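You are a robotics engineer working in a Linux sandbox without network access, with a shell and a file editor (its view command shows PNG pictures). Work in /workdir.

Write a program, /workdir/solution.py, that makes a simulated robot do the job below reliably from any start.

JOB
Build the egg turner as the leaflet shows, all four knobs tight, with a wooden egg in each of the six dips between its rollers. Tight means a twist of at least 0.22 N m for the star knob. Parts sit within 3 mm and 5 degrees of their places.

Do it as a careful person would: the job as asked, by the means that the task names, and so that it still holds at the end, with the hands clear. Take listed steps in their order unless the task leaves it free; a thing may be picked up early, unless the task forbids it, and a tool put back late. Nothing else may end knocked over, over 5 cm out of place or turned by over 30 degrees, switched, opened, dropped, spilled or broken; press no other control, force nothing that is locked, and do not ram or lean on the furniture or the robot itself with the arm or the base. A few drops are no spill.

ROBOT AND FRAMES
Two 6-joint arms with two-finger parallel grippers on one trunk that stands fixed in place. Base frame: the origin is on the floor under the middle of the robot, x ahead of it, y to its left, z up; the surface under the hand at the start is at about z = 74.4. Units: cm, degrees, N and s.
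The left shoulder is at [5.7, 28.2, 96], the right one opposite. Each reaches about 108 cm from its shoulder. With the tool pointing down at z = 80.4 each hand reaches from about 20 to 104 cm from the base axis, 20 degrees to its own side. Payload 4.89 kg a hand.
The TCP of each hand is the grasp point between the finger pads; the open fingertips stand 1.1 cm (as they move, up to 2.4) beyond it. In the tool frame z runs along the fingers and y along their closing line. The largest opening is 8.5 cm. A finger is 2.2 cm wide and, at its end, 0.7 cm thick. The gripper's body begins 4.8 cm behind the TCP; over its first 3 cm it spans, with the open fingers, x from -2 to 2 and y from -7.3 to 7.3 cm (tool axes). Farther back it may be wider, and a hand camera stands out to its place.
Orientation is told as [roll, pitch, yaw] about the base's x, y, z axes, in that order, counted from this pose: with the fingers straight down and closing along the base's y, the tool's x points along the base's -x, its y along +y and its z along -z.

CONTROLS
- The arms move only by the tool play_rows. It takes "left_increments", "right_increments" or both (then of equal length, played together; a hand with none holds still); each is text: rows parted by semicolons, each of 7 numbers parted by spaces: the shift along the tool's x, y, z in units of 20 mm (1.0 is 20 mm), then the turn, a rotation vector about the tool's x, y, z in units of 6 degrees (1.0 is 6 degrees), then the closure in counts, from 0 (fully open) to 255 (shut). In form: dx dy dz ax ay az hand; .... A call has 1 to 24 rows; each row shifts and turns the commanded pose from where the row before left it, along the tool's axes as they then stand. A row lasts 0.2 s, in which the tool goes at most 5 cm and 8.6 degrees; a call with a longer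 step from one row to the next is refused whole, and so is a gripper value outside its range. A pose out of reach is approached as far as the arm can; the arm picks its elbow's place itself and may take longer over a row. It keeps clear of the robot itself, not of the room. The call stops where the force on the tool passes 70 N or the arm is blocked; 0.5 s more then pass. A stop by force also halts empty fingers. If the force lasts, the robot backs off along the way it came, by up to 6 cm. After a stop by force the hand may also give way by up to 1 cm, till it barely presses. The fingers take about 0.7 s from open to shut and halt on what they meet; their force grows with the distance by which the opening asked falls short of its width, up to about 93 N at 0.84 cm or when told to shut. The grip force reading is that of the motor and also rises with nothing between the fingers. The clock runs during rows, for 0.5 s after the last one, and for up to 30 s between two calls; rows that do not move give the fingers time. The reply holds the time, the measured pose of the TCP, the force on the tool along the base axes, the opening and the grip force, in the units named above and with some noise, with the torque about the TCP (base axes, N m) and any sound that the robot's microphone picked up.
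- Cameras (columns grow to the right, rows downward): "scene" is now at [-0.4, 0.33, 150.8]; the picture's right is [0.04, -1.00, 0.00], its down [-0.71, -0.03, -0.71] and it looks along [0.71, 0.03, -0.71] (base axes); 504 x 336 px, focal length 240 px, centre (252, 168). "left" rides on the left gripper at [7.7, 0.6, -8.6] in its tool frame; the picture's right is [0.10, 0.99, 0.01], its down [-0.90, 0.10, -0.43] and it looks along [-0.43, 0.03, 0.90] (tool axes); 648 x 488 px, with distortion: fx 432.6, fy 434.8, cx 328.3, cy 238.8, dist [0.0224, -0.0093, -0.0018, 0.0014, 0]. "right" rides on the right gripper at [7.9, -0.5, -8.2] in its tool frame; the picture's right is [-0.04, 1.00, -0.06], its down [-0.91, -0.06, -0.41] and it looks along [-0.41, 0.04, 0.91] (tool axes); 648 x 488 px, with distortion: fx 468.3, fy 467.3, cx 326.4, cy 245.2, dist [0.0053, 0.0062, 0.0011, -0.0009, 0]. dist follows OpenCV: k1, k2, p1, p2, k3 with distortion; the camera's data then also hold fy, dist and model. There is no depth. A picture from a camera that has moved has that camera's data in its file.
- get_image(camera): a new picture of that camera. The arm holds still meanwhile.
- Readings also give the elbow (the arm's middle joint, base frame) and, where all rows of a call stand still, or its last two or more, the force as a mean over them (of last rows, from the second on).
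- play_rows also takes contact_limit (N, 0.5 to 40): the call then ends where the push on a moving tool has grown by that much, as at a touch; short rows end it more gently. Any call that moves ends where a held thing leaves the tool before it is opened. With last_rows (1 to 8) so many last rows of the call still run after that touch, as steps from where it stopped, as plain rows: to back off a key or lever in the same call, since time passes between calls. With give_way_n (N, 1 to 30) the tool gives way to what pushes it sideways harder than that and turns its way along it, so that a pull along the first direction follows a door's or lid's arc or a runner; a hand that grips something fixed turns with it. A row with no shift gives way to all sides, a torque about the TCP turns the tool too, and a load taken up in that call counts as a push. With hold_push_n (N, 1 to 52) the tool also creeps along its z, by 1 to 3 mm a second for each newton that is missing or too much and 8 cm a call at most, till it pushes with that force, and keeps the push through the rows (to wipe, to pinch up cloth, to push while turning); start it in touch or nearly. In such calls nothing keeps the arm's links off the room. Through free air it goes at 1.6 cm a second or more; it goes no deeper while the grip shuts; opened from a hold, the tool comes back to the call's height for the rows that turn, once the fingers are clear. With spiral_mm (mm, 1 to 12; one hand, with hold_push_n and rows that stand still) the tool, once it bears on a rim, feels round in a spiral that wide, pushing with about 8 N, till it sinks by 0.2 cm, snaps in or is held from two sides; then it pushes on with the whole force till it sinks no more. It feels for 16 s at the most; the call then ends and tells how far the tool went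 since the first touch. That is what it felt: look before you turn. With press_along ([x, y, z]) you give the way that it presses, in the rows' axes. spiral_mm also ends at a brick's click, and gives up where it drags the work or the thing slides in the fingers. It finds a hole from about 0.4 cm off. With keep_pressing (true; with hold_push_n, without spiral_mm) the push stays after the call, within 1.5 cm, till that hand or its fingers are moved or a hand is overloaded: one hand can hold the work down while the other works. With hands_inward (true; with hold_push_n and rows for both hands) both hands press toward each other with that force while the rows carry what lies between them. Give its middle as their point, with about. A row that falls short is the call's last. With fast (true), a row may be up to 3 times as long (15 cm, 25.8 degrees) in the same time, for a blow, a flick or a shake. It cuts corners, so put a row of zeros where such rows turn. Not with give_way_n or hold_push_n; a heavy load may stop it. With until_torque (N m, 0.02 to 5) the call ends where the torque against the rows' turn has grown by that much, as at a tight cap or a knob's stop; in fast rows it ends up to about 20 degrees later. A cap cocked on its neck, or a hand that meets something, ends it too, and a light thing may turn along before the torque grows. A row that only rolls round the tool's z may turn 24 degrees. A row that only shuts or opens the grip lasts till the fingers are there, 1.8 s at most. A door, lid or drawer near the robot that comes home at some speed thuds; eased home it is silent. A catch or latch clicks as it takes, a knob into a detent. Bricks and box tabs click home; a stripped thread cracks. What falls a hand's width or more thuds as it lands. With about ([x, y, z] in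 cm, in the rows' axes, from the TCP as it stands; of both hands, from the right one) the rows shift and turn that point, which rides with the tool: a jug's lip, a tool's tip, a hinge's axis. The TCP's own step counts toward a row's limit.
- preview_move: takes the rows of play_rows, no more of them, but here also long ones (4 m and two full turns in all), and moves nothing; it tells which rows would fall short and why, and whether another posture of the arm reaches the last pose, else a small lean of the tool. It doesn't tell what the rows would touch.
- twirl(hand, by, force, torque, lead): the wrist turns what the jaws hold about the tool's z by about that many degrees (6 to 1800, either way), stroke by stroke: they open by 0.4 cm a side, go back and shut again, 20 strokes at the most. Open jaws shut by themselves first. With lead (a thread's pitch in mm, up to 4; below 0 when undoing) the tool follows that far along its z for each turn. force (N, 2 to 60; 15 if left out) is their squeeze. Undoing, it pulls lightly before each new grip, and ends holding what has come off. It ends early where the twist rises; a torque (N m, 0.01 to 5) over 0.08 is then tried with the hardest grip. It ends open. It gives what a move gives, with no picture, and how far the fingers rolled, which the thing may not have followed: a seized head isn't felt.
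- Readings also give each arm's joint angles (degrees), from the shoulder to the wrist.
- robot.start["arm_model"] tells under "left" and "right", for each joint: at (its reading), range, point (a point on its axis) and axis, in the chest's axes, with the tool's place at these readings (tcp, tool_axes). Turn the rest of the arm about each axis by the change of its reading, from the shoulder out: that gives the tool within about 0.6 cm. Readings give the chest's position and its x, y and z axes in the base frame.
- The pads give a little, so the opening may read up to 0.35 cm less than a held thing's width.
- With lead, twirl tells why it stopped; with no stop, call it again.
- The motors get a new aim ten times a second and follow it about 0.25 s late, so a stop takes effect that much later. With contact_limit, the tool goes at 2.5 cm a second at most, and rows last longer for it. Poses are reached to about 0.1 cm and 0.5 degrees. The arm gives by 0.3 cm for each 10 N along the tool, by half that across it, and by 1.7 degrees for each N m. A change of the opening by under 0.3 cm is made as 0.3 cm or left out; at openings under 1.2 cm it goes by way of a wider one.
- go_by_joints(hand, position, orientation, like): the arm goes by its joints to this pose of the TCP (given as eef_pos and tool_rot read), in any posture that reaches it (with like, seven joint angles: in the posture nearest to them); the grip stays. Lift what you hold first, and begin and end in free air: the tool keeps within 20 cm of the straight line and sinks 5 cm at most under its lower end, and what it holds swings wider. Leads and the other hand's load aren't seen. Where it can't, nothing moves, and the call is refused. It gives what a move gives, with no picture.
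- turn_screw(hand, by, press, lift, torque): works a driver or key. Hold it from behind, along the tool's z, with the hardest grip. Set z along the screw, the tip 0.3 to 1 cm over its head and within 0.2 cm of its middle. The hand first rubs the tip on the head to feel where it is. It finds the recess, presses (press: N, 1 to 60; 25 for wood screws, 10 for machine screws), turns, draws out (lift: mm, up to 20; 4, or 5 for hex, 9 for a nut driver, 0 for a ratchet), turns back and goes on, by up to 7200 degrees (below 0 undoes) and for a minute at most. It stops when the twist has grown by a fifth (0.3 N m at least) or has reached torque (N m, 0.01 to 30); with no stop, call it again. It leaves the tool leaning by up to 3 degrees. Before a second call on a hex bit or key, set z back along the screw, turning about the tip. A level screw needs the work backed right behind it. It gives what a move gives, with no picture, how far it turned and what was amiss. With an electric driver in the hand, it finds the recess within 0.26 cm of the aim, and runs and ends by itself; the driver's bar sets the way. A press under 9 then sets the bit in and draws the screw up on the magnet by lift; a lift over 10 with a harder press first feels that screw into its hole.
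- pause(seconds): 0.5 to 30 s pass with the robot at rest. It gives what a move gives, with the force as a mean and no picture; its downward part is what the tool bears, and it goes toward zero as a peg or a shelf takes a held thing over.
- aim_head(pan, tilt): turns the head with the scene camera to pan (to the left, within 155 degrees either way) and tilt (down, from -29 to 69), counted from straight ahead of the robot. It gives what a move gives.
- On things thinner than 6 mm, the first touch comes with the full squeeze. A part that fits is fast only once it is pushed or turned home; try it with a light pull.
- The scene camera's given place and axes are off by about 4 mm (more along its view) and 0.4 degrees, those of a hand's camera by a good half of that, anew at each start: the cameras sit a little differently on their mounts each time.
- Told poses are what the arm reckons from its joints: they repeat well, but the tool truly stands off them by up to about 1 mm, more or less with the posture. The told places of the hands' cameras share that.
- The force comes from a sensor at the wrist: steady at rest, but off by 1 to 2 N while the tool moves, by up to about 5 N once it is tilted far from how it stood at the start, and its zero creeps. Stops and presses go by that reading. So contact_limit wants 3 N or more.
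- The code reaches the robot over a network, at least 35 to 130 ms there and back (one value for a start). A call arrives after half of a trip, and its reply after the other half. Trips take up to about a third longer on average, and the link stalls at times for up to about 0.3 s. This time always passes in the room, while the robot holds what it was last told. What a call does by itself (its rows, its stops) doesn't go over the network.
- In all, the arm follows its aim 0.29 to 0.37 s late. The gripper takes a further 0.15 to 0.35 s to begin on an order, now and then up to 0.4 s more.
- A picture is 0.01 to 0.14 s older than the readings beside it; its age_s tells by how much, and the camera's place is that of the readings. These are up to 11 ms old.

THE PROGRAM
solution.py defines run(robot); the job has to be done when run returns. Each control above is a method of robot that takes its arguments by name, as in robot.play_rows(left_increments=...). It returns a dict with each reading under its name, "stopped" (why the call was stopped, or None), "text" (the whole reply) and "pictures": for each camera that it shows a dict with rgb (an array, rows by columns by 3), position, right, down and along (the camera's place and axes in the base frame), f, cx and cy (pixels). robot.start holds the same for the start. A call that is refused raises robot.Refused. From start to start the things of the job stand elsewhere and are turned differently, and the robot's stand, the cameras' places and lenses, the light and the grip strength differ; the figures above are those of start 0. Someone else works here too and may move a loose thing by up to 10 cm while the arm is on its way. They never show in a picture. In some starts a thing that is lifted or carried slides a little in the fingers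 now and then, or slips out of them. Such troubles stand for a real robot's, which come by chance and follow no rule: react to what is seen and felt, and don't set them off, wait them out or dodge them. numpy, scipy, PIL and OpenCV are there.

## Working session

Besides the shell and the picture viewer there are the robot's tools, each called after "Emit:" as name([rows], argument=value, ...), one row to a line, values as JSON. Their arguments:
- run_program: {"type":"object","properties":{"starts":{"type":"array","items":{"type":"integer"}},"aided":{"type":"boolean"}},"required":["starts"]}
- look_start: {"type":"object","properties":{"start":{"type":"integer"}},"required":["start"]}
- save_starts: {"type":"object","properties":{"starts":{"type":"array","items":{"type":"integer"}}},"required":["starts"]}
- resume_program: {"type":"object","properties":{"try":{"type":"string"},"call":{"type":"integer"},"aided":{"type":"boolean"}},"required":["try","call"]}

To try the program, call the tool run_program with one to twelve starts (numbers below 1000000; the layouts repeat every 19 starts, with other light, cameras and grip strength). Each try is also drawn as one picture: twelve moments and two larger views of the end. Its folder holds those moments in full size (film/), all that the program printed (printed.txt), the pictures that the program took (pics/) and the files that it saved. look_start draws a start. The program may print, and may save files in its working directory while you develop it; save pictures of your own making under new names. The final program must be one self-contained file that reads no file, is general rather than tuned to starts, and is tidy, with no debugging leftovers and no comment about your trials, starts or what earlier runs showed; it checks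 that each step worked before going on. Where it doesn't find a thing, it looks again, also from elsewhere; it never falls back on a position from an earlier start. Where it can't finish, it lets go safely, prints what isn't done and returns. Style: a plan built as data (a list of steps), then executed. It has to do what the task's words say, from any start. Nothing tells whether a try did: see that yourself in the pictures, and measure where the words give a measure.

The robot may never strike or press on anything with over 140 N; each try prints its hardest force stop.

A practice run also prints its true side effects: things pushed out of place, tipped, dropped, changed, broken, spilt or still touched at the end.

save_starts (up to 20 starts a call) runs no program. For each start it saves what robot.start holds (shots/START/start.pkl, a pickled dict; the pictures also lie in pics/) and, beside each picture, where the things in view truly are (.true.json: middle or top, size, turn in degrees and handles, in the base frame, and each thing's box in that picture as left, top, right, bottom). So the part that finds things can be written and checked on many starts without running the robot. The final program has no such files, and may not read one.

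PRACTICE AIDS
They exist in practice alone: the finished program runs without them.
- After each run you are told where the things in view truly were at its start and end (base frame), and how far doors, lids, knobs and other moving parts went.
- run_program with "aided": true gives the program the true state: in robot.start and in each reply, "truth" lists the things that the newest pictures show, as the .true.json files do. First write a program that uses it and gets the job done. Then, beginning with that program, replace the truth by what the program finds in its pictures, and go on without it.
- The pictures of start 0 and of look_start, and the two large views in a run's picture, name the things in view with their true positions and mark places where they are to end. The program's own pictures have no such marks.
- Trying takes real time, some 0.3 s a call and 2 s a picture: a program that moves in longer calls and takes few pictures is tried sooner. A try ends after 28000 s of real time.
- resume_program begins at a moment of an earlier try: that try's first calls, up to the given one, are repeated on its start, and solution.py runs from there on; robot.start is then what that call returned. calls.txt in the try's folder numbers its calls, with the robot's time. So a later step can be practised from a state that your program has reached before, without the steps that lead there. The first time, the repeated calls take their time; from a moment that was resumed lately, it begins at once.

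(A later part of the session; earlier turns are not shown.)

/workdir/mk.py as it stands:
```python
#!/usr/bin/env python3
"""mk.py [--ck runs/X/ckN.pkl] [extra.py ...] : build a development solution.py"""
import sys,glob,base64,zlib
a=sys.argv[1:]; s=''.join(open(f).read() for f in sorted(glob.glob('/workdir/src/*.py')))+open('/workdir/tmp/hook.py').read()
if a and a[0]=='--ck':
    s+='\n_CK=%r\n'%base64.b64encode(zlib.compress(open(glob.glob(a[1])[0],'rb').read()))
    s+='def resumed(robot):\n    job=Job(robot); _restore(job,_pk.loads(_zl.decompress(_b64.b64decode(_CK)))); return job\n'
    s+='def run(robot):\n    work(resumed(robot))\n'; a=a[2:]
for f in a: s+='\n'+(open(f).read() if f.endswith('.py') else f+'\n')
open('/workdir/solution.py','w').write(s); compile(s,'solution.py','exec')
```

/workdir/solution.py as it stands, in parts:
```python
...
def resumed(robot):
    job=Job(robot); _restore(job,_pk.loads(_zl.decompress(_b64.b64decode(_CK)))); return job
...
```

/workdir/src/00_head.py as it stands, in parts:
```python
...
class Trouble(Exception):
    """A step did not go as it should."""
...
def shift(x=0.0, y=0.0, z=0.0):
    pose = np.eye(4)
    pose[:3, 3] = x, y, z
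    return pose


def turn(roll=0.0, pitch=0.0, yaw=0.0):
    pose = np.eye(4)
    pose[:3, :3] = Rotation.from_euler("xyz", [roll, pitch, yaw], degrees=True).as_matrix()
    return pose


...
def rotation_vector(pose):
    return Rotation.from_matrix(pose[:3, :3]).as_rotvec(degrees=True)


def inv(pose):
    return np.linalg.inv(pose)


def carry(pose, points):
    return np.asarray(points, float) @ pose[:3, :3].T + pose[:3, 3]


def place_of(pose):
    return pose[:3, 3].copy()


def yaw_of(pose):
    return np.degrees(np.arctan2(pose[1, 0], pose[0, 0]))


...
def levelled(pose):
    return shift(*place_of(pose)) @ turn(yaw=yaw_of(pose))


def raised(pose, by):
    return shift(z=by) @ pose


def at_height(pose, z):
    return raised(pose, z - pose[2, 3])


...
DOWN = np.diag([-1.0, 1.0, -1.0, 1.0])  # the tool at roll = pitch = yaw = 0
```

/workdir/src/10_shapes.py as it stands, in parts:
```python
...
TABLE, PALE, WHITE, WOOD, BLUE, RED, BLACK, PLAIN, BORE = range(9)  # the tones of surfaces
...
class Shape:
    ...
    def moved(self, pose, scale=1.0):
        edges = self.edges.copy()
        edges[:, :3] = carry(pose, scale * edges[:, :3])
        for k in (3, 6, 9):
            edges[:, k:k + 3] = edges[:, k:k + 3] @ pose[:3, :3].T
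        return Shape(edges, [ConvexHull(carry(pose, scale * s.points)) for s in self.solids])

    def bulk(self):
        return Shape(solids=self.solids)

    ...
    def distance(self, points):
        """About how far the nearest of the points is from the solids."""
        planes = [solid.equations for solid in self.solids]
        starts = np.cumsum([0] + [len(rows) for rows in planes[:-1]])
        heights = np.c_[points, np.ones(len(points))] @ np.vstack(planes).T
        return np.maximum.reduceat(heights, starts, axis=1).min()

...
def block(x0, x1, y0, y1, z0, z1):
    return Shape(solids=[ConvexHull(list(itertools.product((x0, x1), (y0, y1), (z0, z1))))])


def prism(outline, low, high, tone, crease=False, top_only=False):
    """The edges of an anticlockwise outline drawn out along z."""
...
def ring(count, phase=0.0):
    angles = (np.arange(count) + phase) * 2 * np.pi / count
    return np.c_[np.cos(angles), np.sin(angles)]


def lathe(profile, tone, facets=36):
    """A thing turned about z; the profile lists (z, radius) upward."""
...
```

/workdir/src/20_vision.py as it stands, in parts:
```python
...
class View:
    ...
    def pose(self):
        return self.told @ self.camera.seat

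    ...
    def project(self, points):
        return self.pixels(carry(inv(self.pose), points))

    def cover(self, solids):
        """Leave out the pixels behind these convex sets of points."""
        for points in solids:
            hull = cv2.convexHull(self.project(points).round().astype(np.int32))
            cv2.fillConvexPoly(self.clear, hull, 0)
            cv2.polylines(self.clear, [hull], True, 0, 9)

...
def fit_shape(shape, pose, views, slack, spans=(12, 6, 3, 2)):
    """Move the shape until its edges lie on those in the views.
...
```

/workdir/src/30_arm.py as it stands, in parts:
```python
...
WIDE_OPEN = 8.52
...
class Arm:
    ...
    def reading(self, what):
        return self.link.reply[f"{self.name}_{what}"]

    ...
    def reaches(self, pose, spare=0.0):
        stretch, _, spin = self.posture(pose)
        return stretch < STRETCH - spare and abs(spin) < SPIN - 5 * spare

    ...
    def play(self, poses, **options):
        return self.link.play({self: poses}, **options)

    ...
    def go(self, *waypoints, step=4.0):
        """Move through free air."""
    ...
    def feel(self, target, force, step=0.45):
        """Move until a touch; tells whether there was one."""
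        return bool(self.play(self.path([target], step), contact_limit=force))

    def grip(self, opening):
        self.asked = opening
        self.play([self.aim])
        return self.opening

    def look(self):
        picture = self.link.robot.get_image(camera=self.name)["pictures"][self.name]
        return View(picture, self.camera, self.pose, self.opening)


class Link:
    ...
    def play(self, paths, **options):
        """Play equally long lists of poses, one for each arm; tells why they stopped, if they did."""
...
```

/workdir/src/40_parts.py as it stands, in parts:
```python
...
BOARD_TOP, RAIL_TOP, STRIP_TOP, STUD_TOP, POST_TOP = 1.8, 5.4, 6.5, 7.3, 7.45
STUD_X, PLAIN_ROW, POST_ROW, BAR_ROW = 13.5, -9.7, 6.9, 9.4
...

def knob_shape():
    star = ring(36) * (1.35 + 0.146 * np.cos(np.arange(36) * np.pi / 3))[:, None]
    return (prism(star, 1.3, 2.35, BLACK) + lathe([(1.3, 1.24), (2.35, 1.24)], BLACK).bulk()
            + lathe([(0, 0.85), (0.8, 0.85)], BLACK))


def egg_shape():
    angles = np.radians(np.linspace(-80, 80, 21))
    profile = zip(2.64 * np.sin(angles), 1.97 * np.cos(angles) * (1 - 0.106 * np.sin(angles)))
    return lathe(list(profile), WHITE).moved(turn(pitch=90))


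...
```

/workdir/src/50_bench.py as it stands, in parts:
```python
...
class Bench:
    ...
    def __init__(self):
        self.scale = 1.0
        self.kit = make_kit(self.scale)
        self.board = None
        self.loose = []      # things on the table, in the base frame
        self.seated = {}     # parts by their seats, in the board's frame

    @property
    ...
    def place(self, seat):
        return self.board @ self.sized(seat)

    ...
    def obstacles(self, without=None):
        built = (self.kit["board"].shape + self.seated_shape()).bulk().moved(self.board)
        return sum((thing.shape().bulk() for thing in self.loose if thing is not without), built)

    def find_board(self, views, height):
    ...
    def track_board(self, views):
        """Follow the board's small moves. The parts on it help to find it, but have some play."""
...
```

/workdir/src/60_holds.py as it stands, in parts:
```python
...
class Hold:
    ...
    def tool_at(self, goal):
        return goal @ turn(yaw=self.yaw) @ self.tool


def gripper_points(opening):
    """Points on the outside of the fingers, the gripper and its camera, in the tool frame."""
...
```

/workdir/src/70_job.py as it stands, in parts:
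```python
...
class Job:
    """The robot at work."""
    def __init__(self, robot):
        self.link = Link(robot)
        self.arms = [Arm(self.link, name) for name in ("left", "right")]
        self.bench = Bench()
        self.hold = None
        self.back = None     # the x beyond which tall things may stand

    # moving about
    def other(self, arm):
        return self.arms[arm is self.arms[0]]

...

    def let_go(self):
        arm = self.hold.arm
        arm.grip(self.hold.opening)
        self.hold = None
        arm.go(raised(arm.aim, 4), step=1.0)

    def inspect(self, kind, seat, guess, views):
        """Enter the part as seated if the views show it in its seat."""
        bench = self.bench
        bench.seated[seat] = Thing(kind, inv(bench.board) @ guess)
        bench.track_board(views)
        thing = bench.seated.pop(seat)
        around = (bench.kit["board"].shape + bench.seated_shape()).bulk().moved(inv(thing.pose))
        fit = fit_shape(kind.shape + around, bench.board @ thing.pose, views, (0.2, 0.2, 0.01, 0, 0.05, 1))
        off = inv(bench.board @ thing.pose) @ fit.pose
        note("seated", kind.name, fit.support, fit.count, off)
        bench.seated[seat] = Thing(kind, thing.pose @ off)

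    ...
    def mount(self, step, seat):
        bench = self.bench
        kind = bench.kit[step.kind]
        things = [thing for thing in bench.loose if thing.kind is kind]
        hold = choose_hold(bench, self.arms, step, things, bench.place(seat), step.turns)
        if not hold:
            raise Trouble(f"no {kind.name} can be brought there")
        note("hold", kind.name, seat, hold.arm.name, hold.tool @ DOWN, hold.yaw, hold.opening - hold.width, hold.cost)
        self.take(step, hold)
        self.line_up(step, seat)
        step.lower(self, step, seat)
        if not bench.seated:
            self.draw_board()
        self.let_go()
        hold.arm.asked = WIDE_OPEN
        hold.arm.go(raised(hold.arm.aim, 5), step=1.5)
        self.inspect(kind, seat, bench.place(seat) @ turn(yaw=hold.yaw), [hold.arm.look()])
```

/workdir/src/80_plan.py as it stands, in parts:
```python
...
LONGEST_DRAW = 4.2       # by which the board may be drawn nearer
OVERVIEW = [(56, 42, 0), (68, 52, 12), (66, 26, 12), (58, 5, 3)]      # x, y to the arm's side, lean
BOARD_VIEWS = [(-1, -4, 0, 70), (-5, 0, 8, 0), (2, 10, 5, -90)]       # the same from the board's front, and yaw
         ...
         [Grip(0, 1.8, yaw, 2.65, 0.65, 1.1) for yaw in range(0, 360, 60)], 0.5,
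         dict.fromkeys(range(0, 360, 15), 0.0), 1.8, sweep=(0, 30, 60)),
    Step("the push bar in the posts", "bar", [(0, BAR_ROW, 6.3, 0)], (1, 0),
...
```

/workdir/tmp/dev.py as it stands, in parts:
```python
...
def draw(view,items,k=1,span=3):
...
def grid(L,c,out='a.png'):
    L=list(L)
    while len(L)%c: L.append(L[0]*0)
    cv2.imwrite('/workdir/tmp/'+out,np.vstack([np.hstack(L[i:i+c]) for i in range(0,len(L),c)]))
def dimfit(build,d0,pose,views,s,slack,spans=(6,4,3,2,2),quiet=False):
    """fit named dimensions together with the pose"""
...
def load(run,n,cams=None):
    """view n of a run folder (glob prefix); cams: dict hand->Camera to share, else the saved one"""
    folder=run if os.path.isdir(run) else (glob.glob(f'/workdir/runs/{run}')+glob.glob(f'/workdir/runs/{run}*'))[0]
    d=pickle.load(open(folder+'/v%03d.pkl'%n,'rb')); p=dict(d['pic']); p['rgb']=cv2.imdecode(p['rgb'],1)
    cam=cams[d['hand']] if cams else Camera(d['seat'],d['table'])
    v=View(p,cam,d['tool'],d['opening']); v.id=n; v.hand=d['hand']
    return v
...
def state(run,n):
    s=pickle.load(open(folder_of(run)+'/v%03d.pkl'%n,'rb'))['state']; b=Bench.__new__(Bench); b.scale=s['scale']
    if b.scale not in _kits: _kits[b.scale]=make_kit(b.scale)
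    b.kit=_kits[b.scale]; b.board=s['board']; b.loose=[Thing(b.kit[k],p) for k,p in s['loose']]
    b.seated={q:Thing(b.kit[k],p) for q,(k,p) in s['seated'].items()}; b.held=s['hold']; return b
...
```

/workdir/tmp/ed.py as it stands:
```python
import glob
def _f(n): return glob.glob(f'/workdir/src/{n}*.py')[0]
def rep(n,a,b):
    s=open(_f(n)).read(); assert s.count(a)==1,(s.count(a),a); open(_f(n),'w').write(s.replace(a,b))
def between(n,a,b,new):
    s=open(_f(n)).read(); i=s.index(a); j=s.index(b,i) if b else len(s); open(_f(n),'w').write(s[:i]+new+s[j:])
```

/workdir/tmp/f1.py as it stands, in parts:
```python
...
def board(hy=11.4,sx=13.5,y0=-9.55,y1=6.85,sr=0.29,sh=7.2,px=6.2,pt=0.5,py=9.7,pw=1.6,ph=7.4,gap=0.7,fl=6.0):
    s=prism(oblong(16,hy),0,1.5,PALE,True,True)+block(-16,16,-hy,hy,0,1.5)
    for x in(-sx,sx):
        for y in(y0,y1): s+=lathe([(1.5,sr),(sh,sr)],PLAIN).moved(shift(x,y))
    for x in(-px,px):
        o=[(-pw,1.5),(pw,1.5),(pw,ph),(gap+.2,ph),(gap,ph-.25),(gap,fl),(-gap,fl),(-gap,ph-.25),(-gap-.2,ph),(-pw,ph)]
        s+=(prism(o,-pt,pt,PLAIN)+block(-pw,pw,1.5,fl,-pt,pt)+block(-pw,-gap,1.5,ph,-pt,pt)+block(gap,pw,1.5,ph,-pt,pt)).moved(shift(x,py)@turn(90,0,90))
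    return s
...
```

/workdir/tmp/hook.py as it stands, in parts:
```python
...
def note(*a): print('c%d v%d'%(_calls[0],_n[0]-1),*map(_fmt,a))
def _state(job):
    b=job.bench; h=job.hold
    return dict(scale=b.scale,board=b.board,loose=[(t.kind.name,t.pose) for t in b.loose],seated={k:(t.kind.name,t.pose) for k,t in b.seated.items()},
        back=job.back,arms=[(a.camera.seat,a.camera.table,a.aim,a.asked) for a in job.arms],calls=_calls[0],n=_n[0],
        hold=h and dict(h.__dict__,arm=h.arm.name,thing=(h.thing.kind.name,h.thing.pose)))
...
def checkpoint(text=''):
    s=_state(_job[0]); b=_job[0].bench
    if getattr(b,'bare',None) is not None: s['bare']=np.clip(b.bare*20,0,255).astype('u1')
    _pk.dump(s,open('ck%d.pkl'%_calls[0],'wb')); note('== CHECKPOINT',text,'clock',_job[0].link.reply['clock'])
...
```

```bash
cd /workdir && cat > tmp/t8.py <<'EOF'
exec(open('/workdir/tmp/dev.py').read())
def kn(r=1.35,a=.146,a2=0.,lo=1.3,hi=2.35,rb=.85):
    t=np.arange(36) * np.pi / 3
    star = ring(36) * (r + a * np.cos(t)+a2*np.cos(2*t))[:, None]
    return (prism(star, lo, hi, BLACK) + lathe([(1.4, 1.24), (2.3, 1.24)], BLACK).bulk() + lathe([(0, rb), (0.8, rb)], BLACK))
b=state('015',62); t=min((t for t in b.loose if t.kind.name=='knob'),key=lambda t:t.pose[1,3])
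V=[load('015',n) for n in range(62,69)]
sh,P=dimfit(kn,dict(r=1.35,a=.146,a2=0.,lo=1.3,hi=2.35,rb=.85),t.pose,V,b.scale,[1,1,0,0,0,1])
for v in V: f=fit_shape(sh,P,[v],(.2,.2,0,0,0,5)); note(f.support,inv(v.tool)@f.pose@inv(P)@v.tool)
grid([(255*(draw(v,[(sh,P)],3)/255)**.7).astype('u1')[tuple(slice(int(c)-180,int(c)+180) for c in (np.array([648,488])-v.project(place_of(P)+[0,0,1.2]))[::-1]*3)] for v in V],4)
EOF
python3 tmp/t8.py
cat > tmp/x2.py <<'EOF'
def run(robot):
    job=resumed(robot); b=job.bench; seat=(13.5,PLAIN_ROW,STRIP_TOP,0); hold=job.hold; arm=hold.arm
    S=b.place(seat); home=hold.tool_at(S)
    def tell(t): note(t,inv(S)@arm.pose@inv(hold.tool),'F',np.array(arm.reading('ft_force'))-f0)
    for dx,dy in ((.4,0),(0,.3),(-.25,0),(0,-.18),(.1,0),(0,0)):
        at=lambda z,a=0: hold.tool_at(S@shift(dx,dy,z)@turn(yaw=-a))
        arm.go(at(1.3)); f0=np.array(arm.reading('ft_force')); print('offset',dx,dy)
        arm.feel(at(0),4,step=.1); tell(' touch'); h=arm.pose[2,3]-home[2,3]
        arm.go(at(h-.12)); tell(' press')
        arm.go(at(h+.12)); tell(' pull')
        arm.go(at(h-.12),at(h-.12,60)); tell(' turned')
        arm.go(at(h+.12,60)); tell(' pull')
        arm.go(at(h,60),at(h,-60)); print(arm.feel(at(1.3,-60),3,step=.1)); tell(' off')
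EOF
./mk.py --ck runs/014_start0/ck205.pkl tmp/x2.py
```

```text
{'r': 1.348, 'a': 0.14, 'a2': 0.02, 'lo': 1.234, 'hi': 2.301, 'rb': 0.919} [ 73.    -46.42   74.463] 23.86 med 0.4
c0 v-1 0.91 <-0.01 0.01 0.00 | 0.00 0.00 0.23>
c0 v-1 0.95 <-0.01 0.01 0.00 | -0.00 -0.00 -0.12>
c0 v-1 0.94 <-0.01 0.01 0.00 | 0.00 -0.00 0.12>
c0 v-1 0.88 <-0.02 0.03 0.00 | 0.00 -0.00 0.07>
c0 v-1 0.94 <0.01 0.09 -0.00 | 0.32 0.00 0.45>
c0 v-1 0.86 <0.05 0.04 -0.03 | 0.04 0.00 0.06>
c0 v-1 1.00 <-0.05 0.00 -0.02 | 0.01 0.00 -0.02>
```

Emit:
resume_program(try="014_start0", call=205)

```text
start 0: the program ran to its end; ended at 475 s after 48 calls; force stops 0; side effects: turner knob2 is still touched; picture: runs/016_start0/film.png
truly, at the start (base frame, cm): turner base board middle [85.4, 1.0, 78.0], turned -97.0 degrees; notched rail middle [83.2, 50.5, 76.1], turned -17.0 degrees; blue keeper strip middle [89.8, 33.1, 74.9], turned 1.0 degrees; notched rail middle [77.3, 38.6, 76.1], turned 16.0 degrees; blue keeper strip middle [83.9, 26.0, 74.9], turned -6.0 degrees; red push bar middle [85.2, 21.0, 76.0], turned -10.0 degrees; beech roller middle [80.7, -21.3, 77.1], turned -73.0 degrees; beech roller middle [82.6, -27.3, 77.1], turned -73.0 degrees; beech roller middle [84.4, -33.2, 77.1], turned -73.0 degrees; beech roller middle [86.2, -39.2, 77.1], turned -73.0 degrees; white wooden egg middle [64.5, 15.0, 76.9], turned 110.0 degrees; white wooden egg middle [64.4, 9.1, 76.9], turned 89.0 degrees; white wooden egg middle [64.3, 3.1, 76.9], turned -66.0 degrees; white wooden egg middle [64.1, -3.0, 76.9], turned -96.0 degrees; white wooden egg middle [64.0, -9.0, 76.9], turned 109.0 degrees; white wooden egg middle [63.8, -15.0, 76.9], turned -88.0 degrees
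truly, at the end (base frame, cm): turner base board middle [81.5, 1.7, 78.0], turned -96.0 degrees; notched rail middle [88.3, 1.0, 77.9], turned 84.0 degrees; blue keeper strip middle [72.2, 2.6, 80.2], turned -96.0 degrees; notched rail middle [72.2, 2.6, 77.9], turned -96.0 degrees; blue keeper strip middle [88.2, 1.0, 80.2], turned -96.0 degrees; red push bar middle [85.2, 21.0, 76.0], turned -10.0 degrees; beech roller middle [82.3, 10.7, 79.0], turned -96.0 degrees; beech roller middle [81.7, 4.7, 79.0], turned -96.0 degrees; beech roller middle [80.4, -7.3, 79.0], turned -96.0 degrees; beech roller middle [81.1, -1.3, 79.0], turned -96.0 degrees; white wooden egg middle [64.5, 15.0, 76.9], turned 110.0 degrees; white wooden egg middle [64.4, 9.1, 76.9], turned 89.0 degrees; white wooden egg middle [64.3, 3.1, 76.9], turned -66.0 degrees; white wooden egg middle [64.1, -3.0, 76.9], turned -96.0 degrees; white wooden egg middle [64.0, -9.0, 76.9], turned 109.0 degrees; white wooden egg middle [63.8, -15.0, 76.9], turned -88.0 degrees
93 | 0.20 0.20 45.02> F [-1.00 0.20 4.10]
c211 v60  pull <0.32 -0.04 0.93 | 0.10 0.10 45.02> F [-0.20 -0.40 0.90]
False
c213 v60  off <0.36 -0.04 1.30 | 0.20 0.10 164.82> F [0.00 -0.20 -0.40]
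offset 0 0.3
c215 v60  touch <-0.00 0.29 0.92 | 0.20 0.10 104.82> F [0.60 -0.10 0.80]
c216 v60  press <-0.00 0.29 0.92 | 0.20 0.10 104.82> F [0.00 -0.20 3.00]
c217 v60  pull <-0.00 0.29 0.92 | 0.20 0.10 104.82> F [0.50 -0.10 0.50]
c218 v60  turned <0.02 0.28 0.91 | -0.30 -0.10 44.72> F [0.20 -0.20 3.20]
c219 v60  pull <0.02 0.28 0.91 | -0.30 -0.10 44.82> F [0.70 0.40 0.70]
False
c221 v60  off <-0.01 0.32 1.33 | -0.10 -0.20 164.82> F [0.50 0.10 -0.20]
offset -0.25 0
c223 v60  touch <-0.32 0.04 0.93 | -0.20 -0.10 105.32> F [-0.40 0.20 0.80]
c224 v60  press <-0.09 -0.09 0.75 | -0.20 0.20 104.72> F [-0.60 -0.20 -5.00]
c225 v60  pull <-0.28 -0.02 0.99 | -0.00 0.10 104.72> F [-0.40 0.10 0.00]
c226 v60  turned <-0.27 -0.06 0.81 | 0.20 0.10 44.92> F [-2.90 -0.60 1.20]
c227 v60  pull <-0.26 -0.05 0.81 | 0.20 0.10 44.82> F [-2.80 0.20 -3.30]
False
c229 v60  off <-0.33 0.03 1.34 | 0.10 -0.20 164.92> F [-0.20 0.10 -0.20]
offset 0 -0.18
c231 v60  touch <-0.16 -0.13 0.85 | 0.20 0.10 105.02> F [0.70 0.50 -3.90]
c232 v60  press <-0.12 -0.15 1.00 | 0.20 -0.30 105.12> F [3.40 5.40 0.70]
c233 v60  pull <-0.12 -0.16 0.99 | 0.20 -0.30 105.12> F [3.30 5.20 0.80]
c234 v60  turned <-0.11 -0.15 0.85 | 0.30 -0.20 45.42> F [3.20 5.60 0.60]
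c235 v60  pull <-0.11 -0.15 0.85 | 0.30 0.10 45.02> F [3.80 8.10 -1.70]
False
c237 v60  off <0.25 -0.25 1.29 | 0.00 0.30 165.12> F [0.10 -0.10 -0.20]
offset 0.1 0
c239 v60  touch <0.26 -0.05 1.17 | -0.10 0.10 105.02> F [0.10 0.10 0.80]
c240 v60  press <0.22 -0.05 1.17 | -0.20 0.10 105.02> F [-0.10 -2.00 2.80]
c241 v60  pull <0.13 -0.06 1.17 | -0.10 0.10 105.02> F [-0.10 -0.20 0.20]
c242 v60  turned <0.11 -0.04 1.19 | -0.20 -0.10 44.92> F [-1.70 -0.80 3.40]
c243 v60  pull <0.10 -0.04 1.19 | -0.10 -0.10 45.02> F [0.00 -0.20 0.60]
False
c245 v60  off <0.09 -0.03 1.27 | 0.00 -0.20 164.82> F [0.40 -0.10 0.20]
offset 0 0
c247 v60  touch <-0.01 0.01 1.18 | -0.10 -0.20 105.12> F [-0.10 -0.10 0.60]
c248 v60  press <-0.01 -0.00 1.17 | 0.00 0.30 104.72> F [-0.20 -0.30 3.10]
c249 v60  pull <-0.01 0.00 1.24 | -0.10 0.20 104.82> F [0.00 -0.20 -0.10]
c250 v60  turned <0.03 -0.04 1.18 | -0.30 0.10 45.02> F [-1.40 -0.70 4.40]
c251 v60  pull <-0.09 -0.06 1.16 | -0.30 0.00 45.02> F [0.20 -0.10 0.10]
False
c253 v60  off <-0.01 0.04 1.29 | -0.10 0.10 165.12> F [-0.10 -0.10 0.10]
```

View /workdir/tmp/a.png

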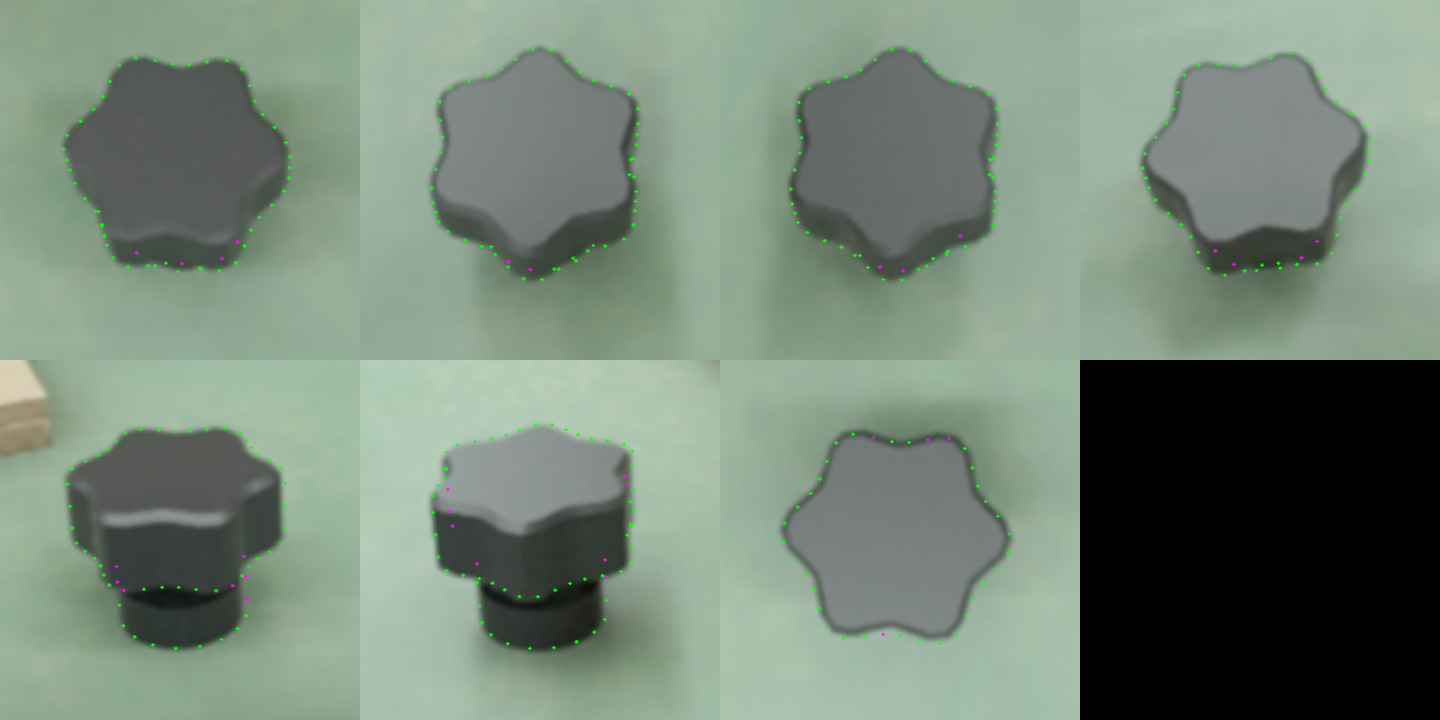

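```bash
cd /workdir && python3 - <<'EOF'
exec(open('/workdir/tmp/ed.py').read())
between(40,"def knob_shape","def egg_shape",'''def knob_shape():
    star = ring(36) * np.tile([1.508, 1.408, 1.268, 1.228, 1.268, 1.408], 6)[:, None]
    return (prism(star, 1.25, 2.3, BLACK) + lathe([(1.25, 1.27), (2.3, 1.27)], BLACK).bulk()
            + lathe([(0, 0.9), (0.8, 0.9)], BLACK))


''')
rep(50,"        self.board = None\n","        self.board = None\n        self.back = None     # the x beyond which the leaflet stands\n        self.bare = None     # see bare_table\n")
rep(50,".bulk().moved(self.board)\n",".bulk().moved(self.board)\n        built += block(3, 30, -40, 40, 3, 35).moved(shift(self.back, self.board[1, 3], self.table))\n")
s=open('src/70_job.py').read().replace("        self.back = None     # the x beyond which tall things may stand\n","").replace("self.back","self.bench.back"); open('src/70_job.py','w').write(s)
s=open('tmp/hook.py').read().replace("job.back","b.back"); open('tmp/hook.py','w').write(s)
open('src/60_holds.py','a').write('''

def choose_stroke(bench, arm, grip, knob):
    """The tool's poses, in the knob's frame, for the longest clockwise stroke that the arm can make."""
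    obstacles, points = bench.obstacles(), gripper_points(grip.width + 1.2)
    choices = itertools.product((180, 120, 60), range(0, 43, 6), range(0, 360, 60))
    for span, lean, yaw in sorted(choices, key=lambda choice: choice[1] - choice[0] / 6):
        tool = turn(yaw=yaw) @ grip.tool(bench.scale, lean)
        stroke = [turn(yaw=-angle) @ tool for angle in np.linspace(0, span, span // 60 * 7 + 1)]
        if all(arm.reaches(knob @ pose) and (knob @ pose)[0, 0] < 0.5 for pose in stroke) and all(
                obstacles.distance(carry(knob @ pose, points)) > 0.3 for pose in stroke):
            return stroke, span
    raise Trouble("the knob is out of reach")
''')
rep(70,"    def let_go(self):",'''    def start_thread(self, step, seat):
        """Set the knob on its stud and turn it until a light pull shows that it has caught."""
        hold, arm = self.hold, self.hold.arm
        for x, y in [(0, 0), *(0.2 * ring(6)[[0, 3, 1, 4, 2, 5]])]:
            stud = self.bench.place(seat) @ shift(x, y)
            arm.go(hold.tool_at(raised(stud, 1.5)))
            free = arm.reading("ft_force")[2]
            arm.feel(hold.tool_at(raised(stud, 0.4)), 4, step=0.1)
            height = (arm.aim - hold.tool_at(stud))[2, 3]
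            note("touch", height, arm.reading("ft_force")[2] - free)
            arm.play([hold.tool_at(stud @ shift(z=height - 0.08) @ turn(yaw=-7.5 * k)) for k in range(9)])
            note("turned", (arm.pose - hold.tool_at(stud))[2, 3], arm.reading("ft_force")[2] - free)
            arm.play([at_height(arm.aim, arm.pose[2, 3] + 0.14)])
            note("pull", (arm.pose - hold.tool_at(stud))[2, 3], arm.reading("ft_force")[2] - free)
            if arm.reading("ft_force")[2] < free - 1.5:
                arm.play([raised(arm.aim, -0.14)])
                return
            arm.feel(raised(arm.aim, 0.6), 4, step=0.1)
        raise Trouble("the knob does not catch on its stud")

    def screw_on(self, step, seat):
        """Run the knob down stroke by stroke, and tighten it by the torque at the wrist."""
        self.start_thread(step, seat)
        hold, arm = self.hold, self.hold.arm
        hold.opening = hold.width + 1.2
        knob = levelled(arm.pose @ inv(hold.tool))
        stroke, span = choose_stroke(self.bench, arm, step.grips[0], knob)
        note("stroke", span, stroke[0] @ DOWN)
        arm.grip(hold.opening)
        arm.go(raised(arm.aim, 2), raised(knob @ stroke[0], 2), knob @ stroke[0], step=1.0)
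        for turned in range(0, 3600, span):
            poses = [raised(knob @ pose, -min(0.75, THREAD_LEAD * turned / 360)) for pose in stroke]
            if turned:
                arm.grip(hold.opening)
                arm.play(poses[:-1:2][::-1], fast=True)
            free = arm.reading("ft_torque")[2]
            width = arm.grip(hold.width - step.squeeze)
            if width < hold.width - 0.4:
                raise Trouble("the knob is off its stud")
            if arm.play(poses[1:], until_torque=0.12):
                note("stop", turned, arm.reading("ft_torque")[2] - free, arm.reading("ft_force"), width)
            while arm.reading("ft_torque")[2] - free < TIGHT and rotation_vector(arm.aim @ inv(poses[-1]))[2] > 1:
                arm.play([knob @ turn(yaw=-3) @ inv(knob) @ arm.aim])
                note("   torque", arm.reading("ft_torque")[2] - free)
            if arm.reading("ft_torque")[2] - free >= TIGHT:
                note("tight", turned, arm.reading("ft_torque")[2] - free, arm.reading("ft_force"), arm.opening)
                hold.yaw = yaw_of(inv(self.bench.place(seat)) @ arm.pose @ inv(stroke[0]))
                return
        raise Trouble("the knob does not get tight")

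    def let_go(self):''')
rep(80,"1.8, sweep=(0, 30, 60))","1.8, Job.screw_on, sweep=(0, 30, 60))")
rep(80,"OVERVIEW =","TIGHT = 0.38             # N m, well over the 0.22 that is asked\nTHREAD_LEAD = 0.1\nOVERVIEW =")
rep(70,"views, (0.2, 0.2, 0.01, 0, 0.05, 1))","views, (0.2, 0.2, 0.2, 0, kind.slack[4] + 0.5, kind.slack[5]))")
rep(70,"        self.inspect(kind, seat, bench.place(seat) @ turn(yaw=hold.yaw), [hold.arm.look()])","""        views = [hold.arm.look(), self.other(hold.arm).look()]
        views[1].cover([carry(hold.arm.pose, np.vstack([gripper_points(WIDE_OPEN), gripper_points(WIDE_OPEN) - [0, 0, 15]]))])
        self.inspect(kind, seat, bench.place(seat) @ turn(yaw=hold.yaw), views)""")
rep(70,"        bench.track_board(views)\n","        bench.track_board(views[:1])\n")
EOF
cat >> tmp/hook.py <<'EOF'
_w=work
def work(job):
    _w(job); checkpoint("end")
EOF
./mk.py --ck runs/013_start0/ck190.pkl
```

```text
(no output)
```

Emit:
resume_program(try="013_start0", call=190)

```text
start 0: the program crashed; ended at 1136 s after 347 calls; force stops 0; side effects: turner bar is still touched; picture: runs/017_start0/film.png
truly, at the start (base frame, cm): turner base board middle [85.4, 1.0, 78.0], turned -97.0 degrees; notched rail middle [83.2, 50.5, 76.1], turned -17.0 degrees; blue keeper strip middle [89.8, 33.1, 74.9], turned 1.0 degrees; notched rail middle [77.3, 38.6, 76.1], turned 16.0 degrees; blue keeper strip middle [83.9, 26.0, 74.9], turned -6.0 degrees; red push bar middle [85.2, 21.0, 76.0], turned -10.0 degrees; beech roller middle [80.7, -21.3, 77.1], turned -73.0 degrees; beech roller middle [82.6, -27.3, 77.1], turned -73.0 degrees; beech roller middle [84.4, -33.2, 77.1], turned -73.0 degrees; beech roller middle [86.2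, -39.2, 77.1], turned -73.0 degrees; white wooden egg middle [64.5, 15.0, 76.9], turned 110.0 degrees; white wooden egg middle [64.4, 9.1, 76.9], turned 89.0 degrees; white wooden egg middle [64.3, 3.1, 76.9], turned -66.0 degrees; white wooden egg middle [64.1, -3.0, 76.9], turned -96.0 degrees; white wooden egg middle [64.0, -9.0, 76.9], turned 109.0 degrees; white wooden egg middle [63.8, -15.0, 76.9], turned -88.0 degrees
truly, at the end (base frame, cm): turner base board middle [81.6, 1.4, 78.0], turned -96.0 degrees; notched rail middle [88.3, 0.8, 77.9], turned 84.0 degrees; blue keeper strip middle [72.2, 2.5, 80.2], turned -96.0 degrees; notched rail middle [72.2, 2.4, 77.9], turned -96.0 degrees; blue keeper strip middle [88.3, 0.7, 80.2], turned -96.0 degrees; red push bar middle [85.2, 21.0, 76.0], turned -10.0 degrees; beech roller middle [82.6, 10.5, 78.9], turned -96.0 degrees; beech roller middle [82.0, 4.5, 78.9], turned -96.0 degrees; beech roller middle [80.7, -7.5, 78.9], turned -95.0 degrees; beech roller middle [81.4, -1.5, 78.9], turned -96.0 degrees; white wooden egg middle [64.5, 15.0, 76.9], turned 110.0 degrees; white wooden egg middle [64.4, 9.1, 76.9], turned 89.0 degrees; white wooden egg middle [64.3, 3.1, 76.9], turned -66.0 degrees; white wooden egg middle [64.1, -3.0, 76.9], turned -96.0 degrees; white wooden egg middle [64.0, -9.0, 76.9], turned 109.0 degrees; white wooden egg middle [63.8, -15.0, 76.9], turned -88.0 degrees
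ight 2160 0.41 [-1.10 -0.30 0.00] 2.52
c446 v76 board 0.75 0.80 94 <-0.02 -0.01 0.00 | 0.00 0.00 -0.07>
c446 v76 seated knob 0.95 108 <0.01 -0.02 0.02 | -0.00 -0.05 0.38>
c446 v76 == CHECKPOINT knob clock 931.60
c446 v76 hold knob [13.50 -9.70 6.50 0] right <0.00 0.00 3.46 | 0.00 0.00 0.00> 105 1.10 -0.55
c448 v77 follow knob 0.95 47 <0.05 0.05 0.00 | 0.00 0.00 0.18>
c450 v78 follow knob 0.86 50 <0.03 -0.01 0.00 | 0.00 0.00 -0.01>
c453 v78 width 2.52 2.58 31.90
c456 v79 in hand 0.00 0 <0.00 -0.00 0.00 | 0.00 0.00 -0.00>
c457 v80    own <0.03 0.01 0.01 | -0.00 0.35 -0.00>
c457 v80 in hand 0.75 27 <0.05 0.01 0.00 | 0.00 0.00 -0.00>
c457 v80 board 0.94 0.96 98 <0.05 -0.03 0.00 | 0.00 0.00 -0.02>
c459 v81 in hand 0.75 27 <0.01 -0.01 0.01 | 0.00 0.00 -0.00>
c462 v81 touch 0.60 -0.30
c463 v81 turned 0.58 -0.10
c464 v81 pull 0.59 -5.30
c465 v81 stroke 180 <0.00 0.00 3.46 | 0.00 0.00 120.00>
c517 v81 stop 2160 -0.14 [0.00 1.00 0.00] 2.52
c518 v81    torque 0.17
c519 v81    torque 0.19
c520 v81    torque 0.24
c521 v81    torque 0.27
c522 v81    torque 0.25
c523 v81    torque 0.36
c524 v81    torque 0.39
c524 v81 tight 2160 0.39 [1.10 0.70 -0.20] 2.52
c529 v83 board 0.94 0.96 131 <0.07 -0.03 0.00 | 0.00 0.00 -0.09>
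c529 v83 seated knob 0.95 108 <-0.02 0.01 -0.01 | 0.00 0.02 0.63>
c529 v83 == CHECKPOINT bar clock 1119.90
c529 v83 hold bar [0 9.40 6.30 0] left <-0.00 -0.39 4.08 | 0.00 -12.00 90.00> 0 1.10 0.81
c532 v84 follow bar 1.00 139 <0.03 -0.03 -0.00 | 0.00 0.00 -0.02>
c534 v85 follow bar 1.00 137 <0.01 0.02 -0.00 | 0.00 0.00 -0.01>
c537 v85 width 1.52 1.94 26.90
Traceback (most recent call last):
  File "solution.py", line 1329, in run
    work(resumed(robot))
    ~~~~^^^^^^^^^^^^^^^^
  File "solution.py", line 1323, in work
    _w(job); checkpoint("end")
    ~~^^^^^
  File "solution.py", line 1268, in work
    job.mount(step, seat)
    ~~~~~~~~~^^^^^^^^^^^^
  File "solution.py", line 1319, in _mount2
    checkpoint(step.kind); return _mount(self,step,seat)
                                  ~~~~~~^^^^^^^^^^^^^^^^
  File "solution.py", line 1190, in mount
    self.take(step, hold)
    ~~~~~~~~~^^^^^^^^^^^^
  File "solution.py", line 1058, in take
    raise Trouble(f"the {thing.kind.name} was not gripped")
<run_path>.Trouble: the bar was not gripped
```

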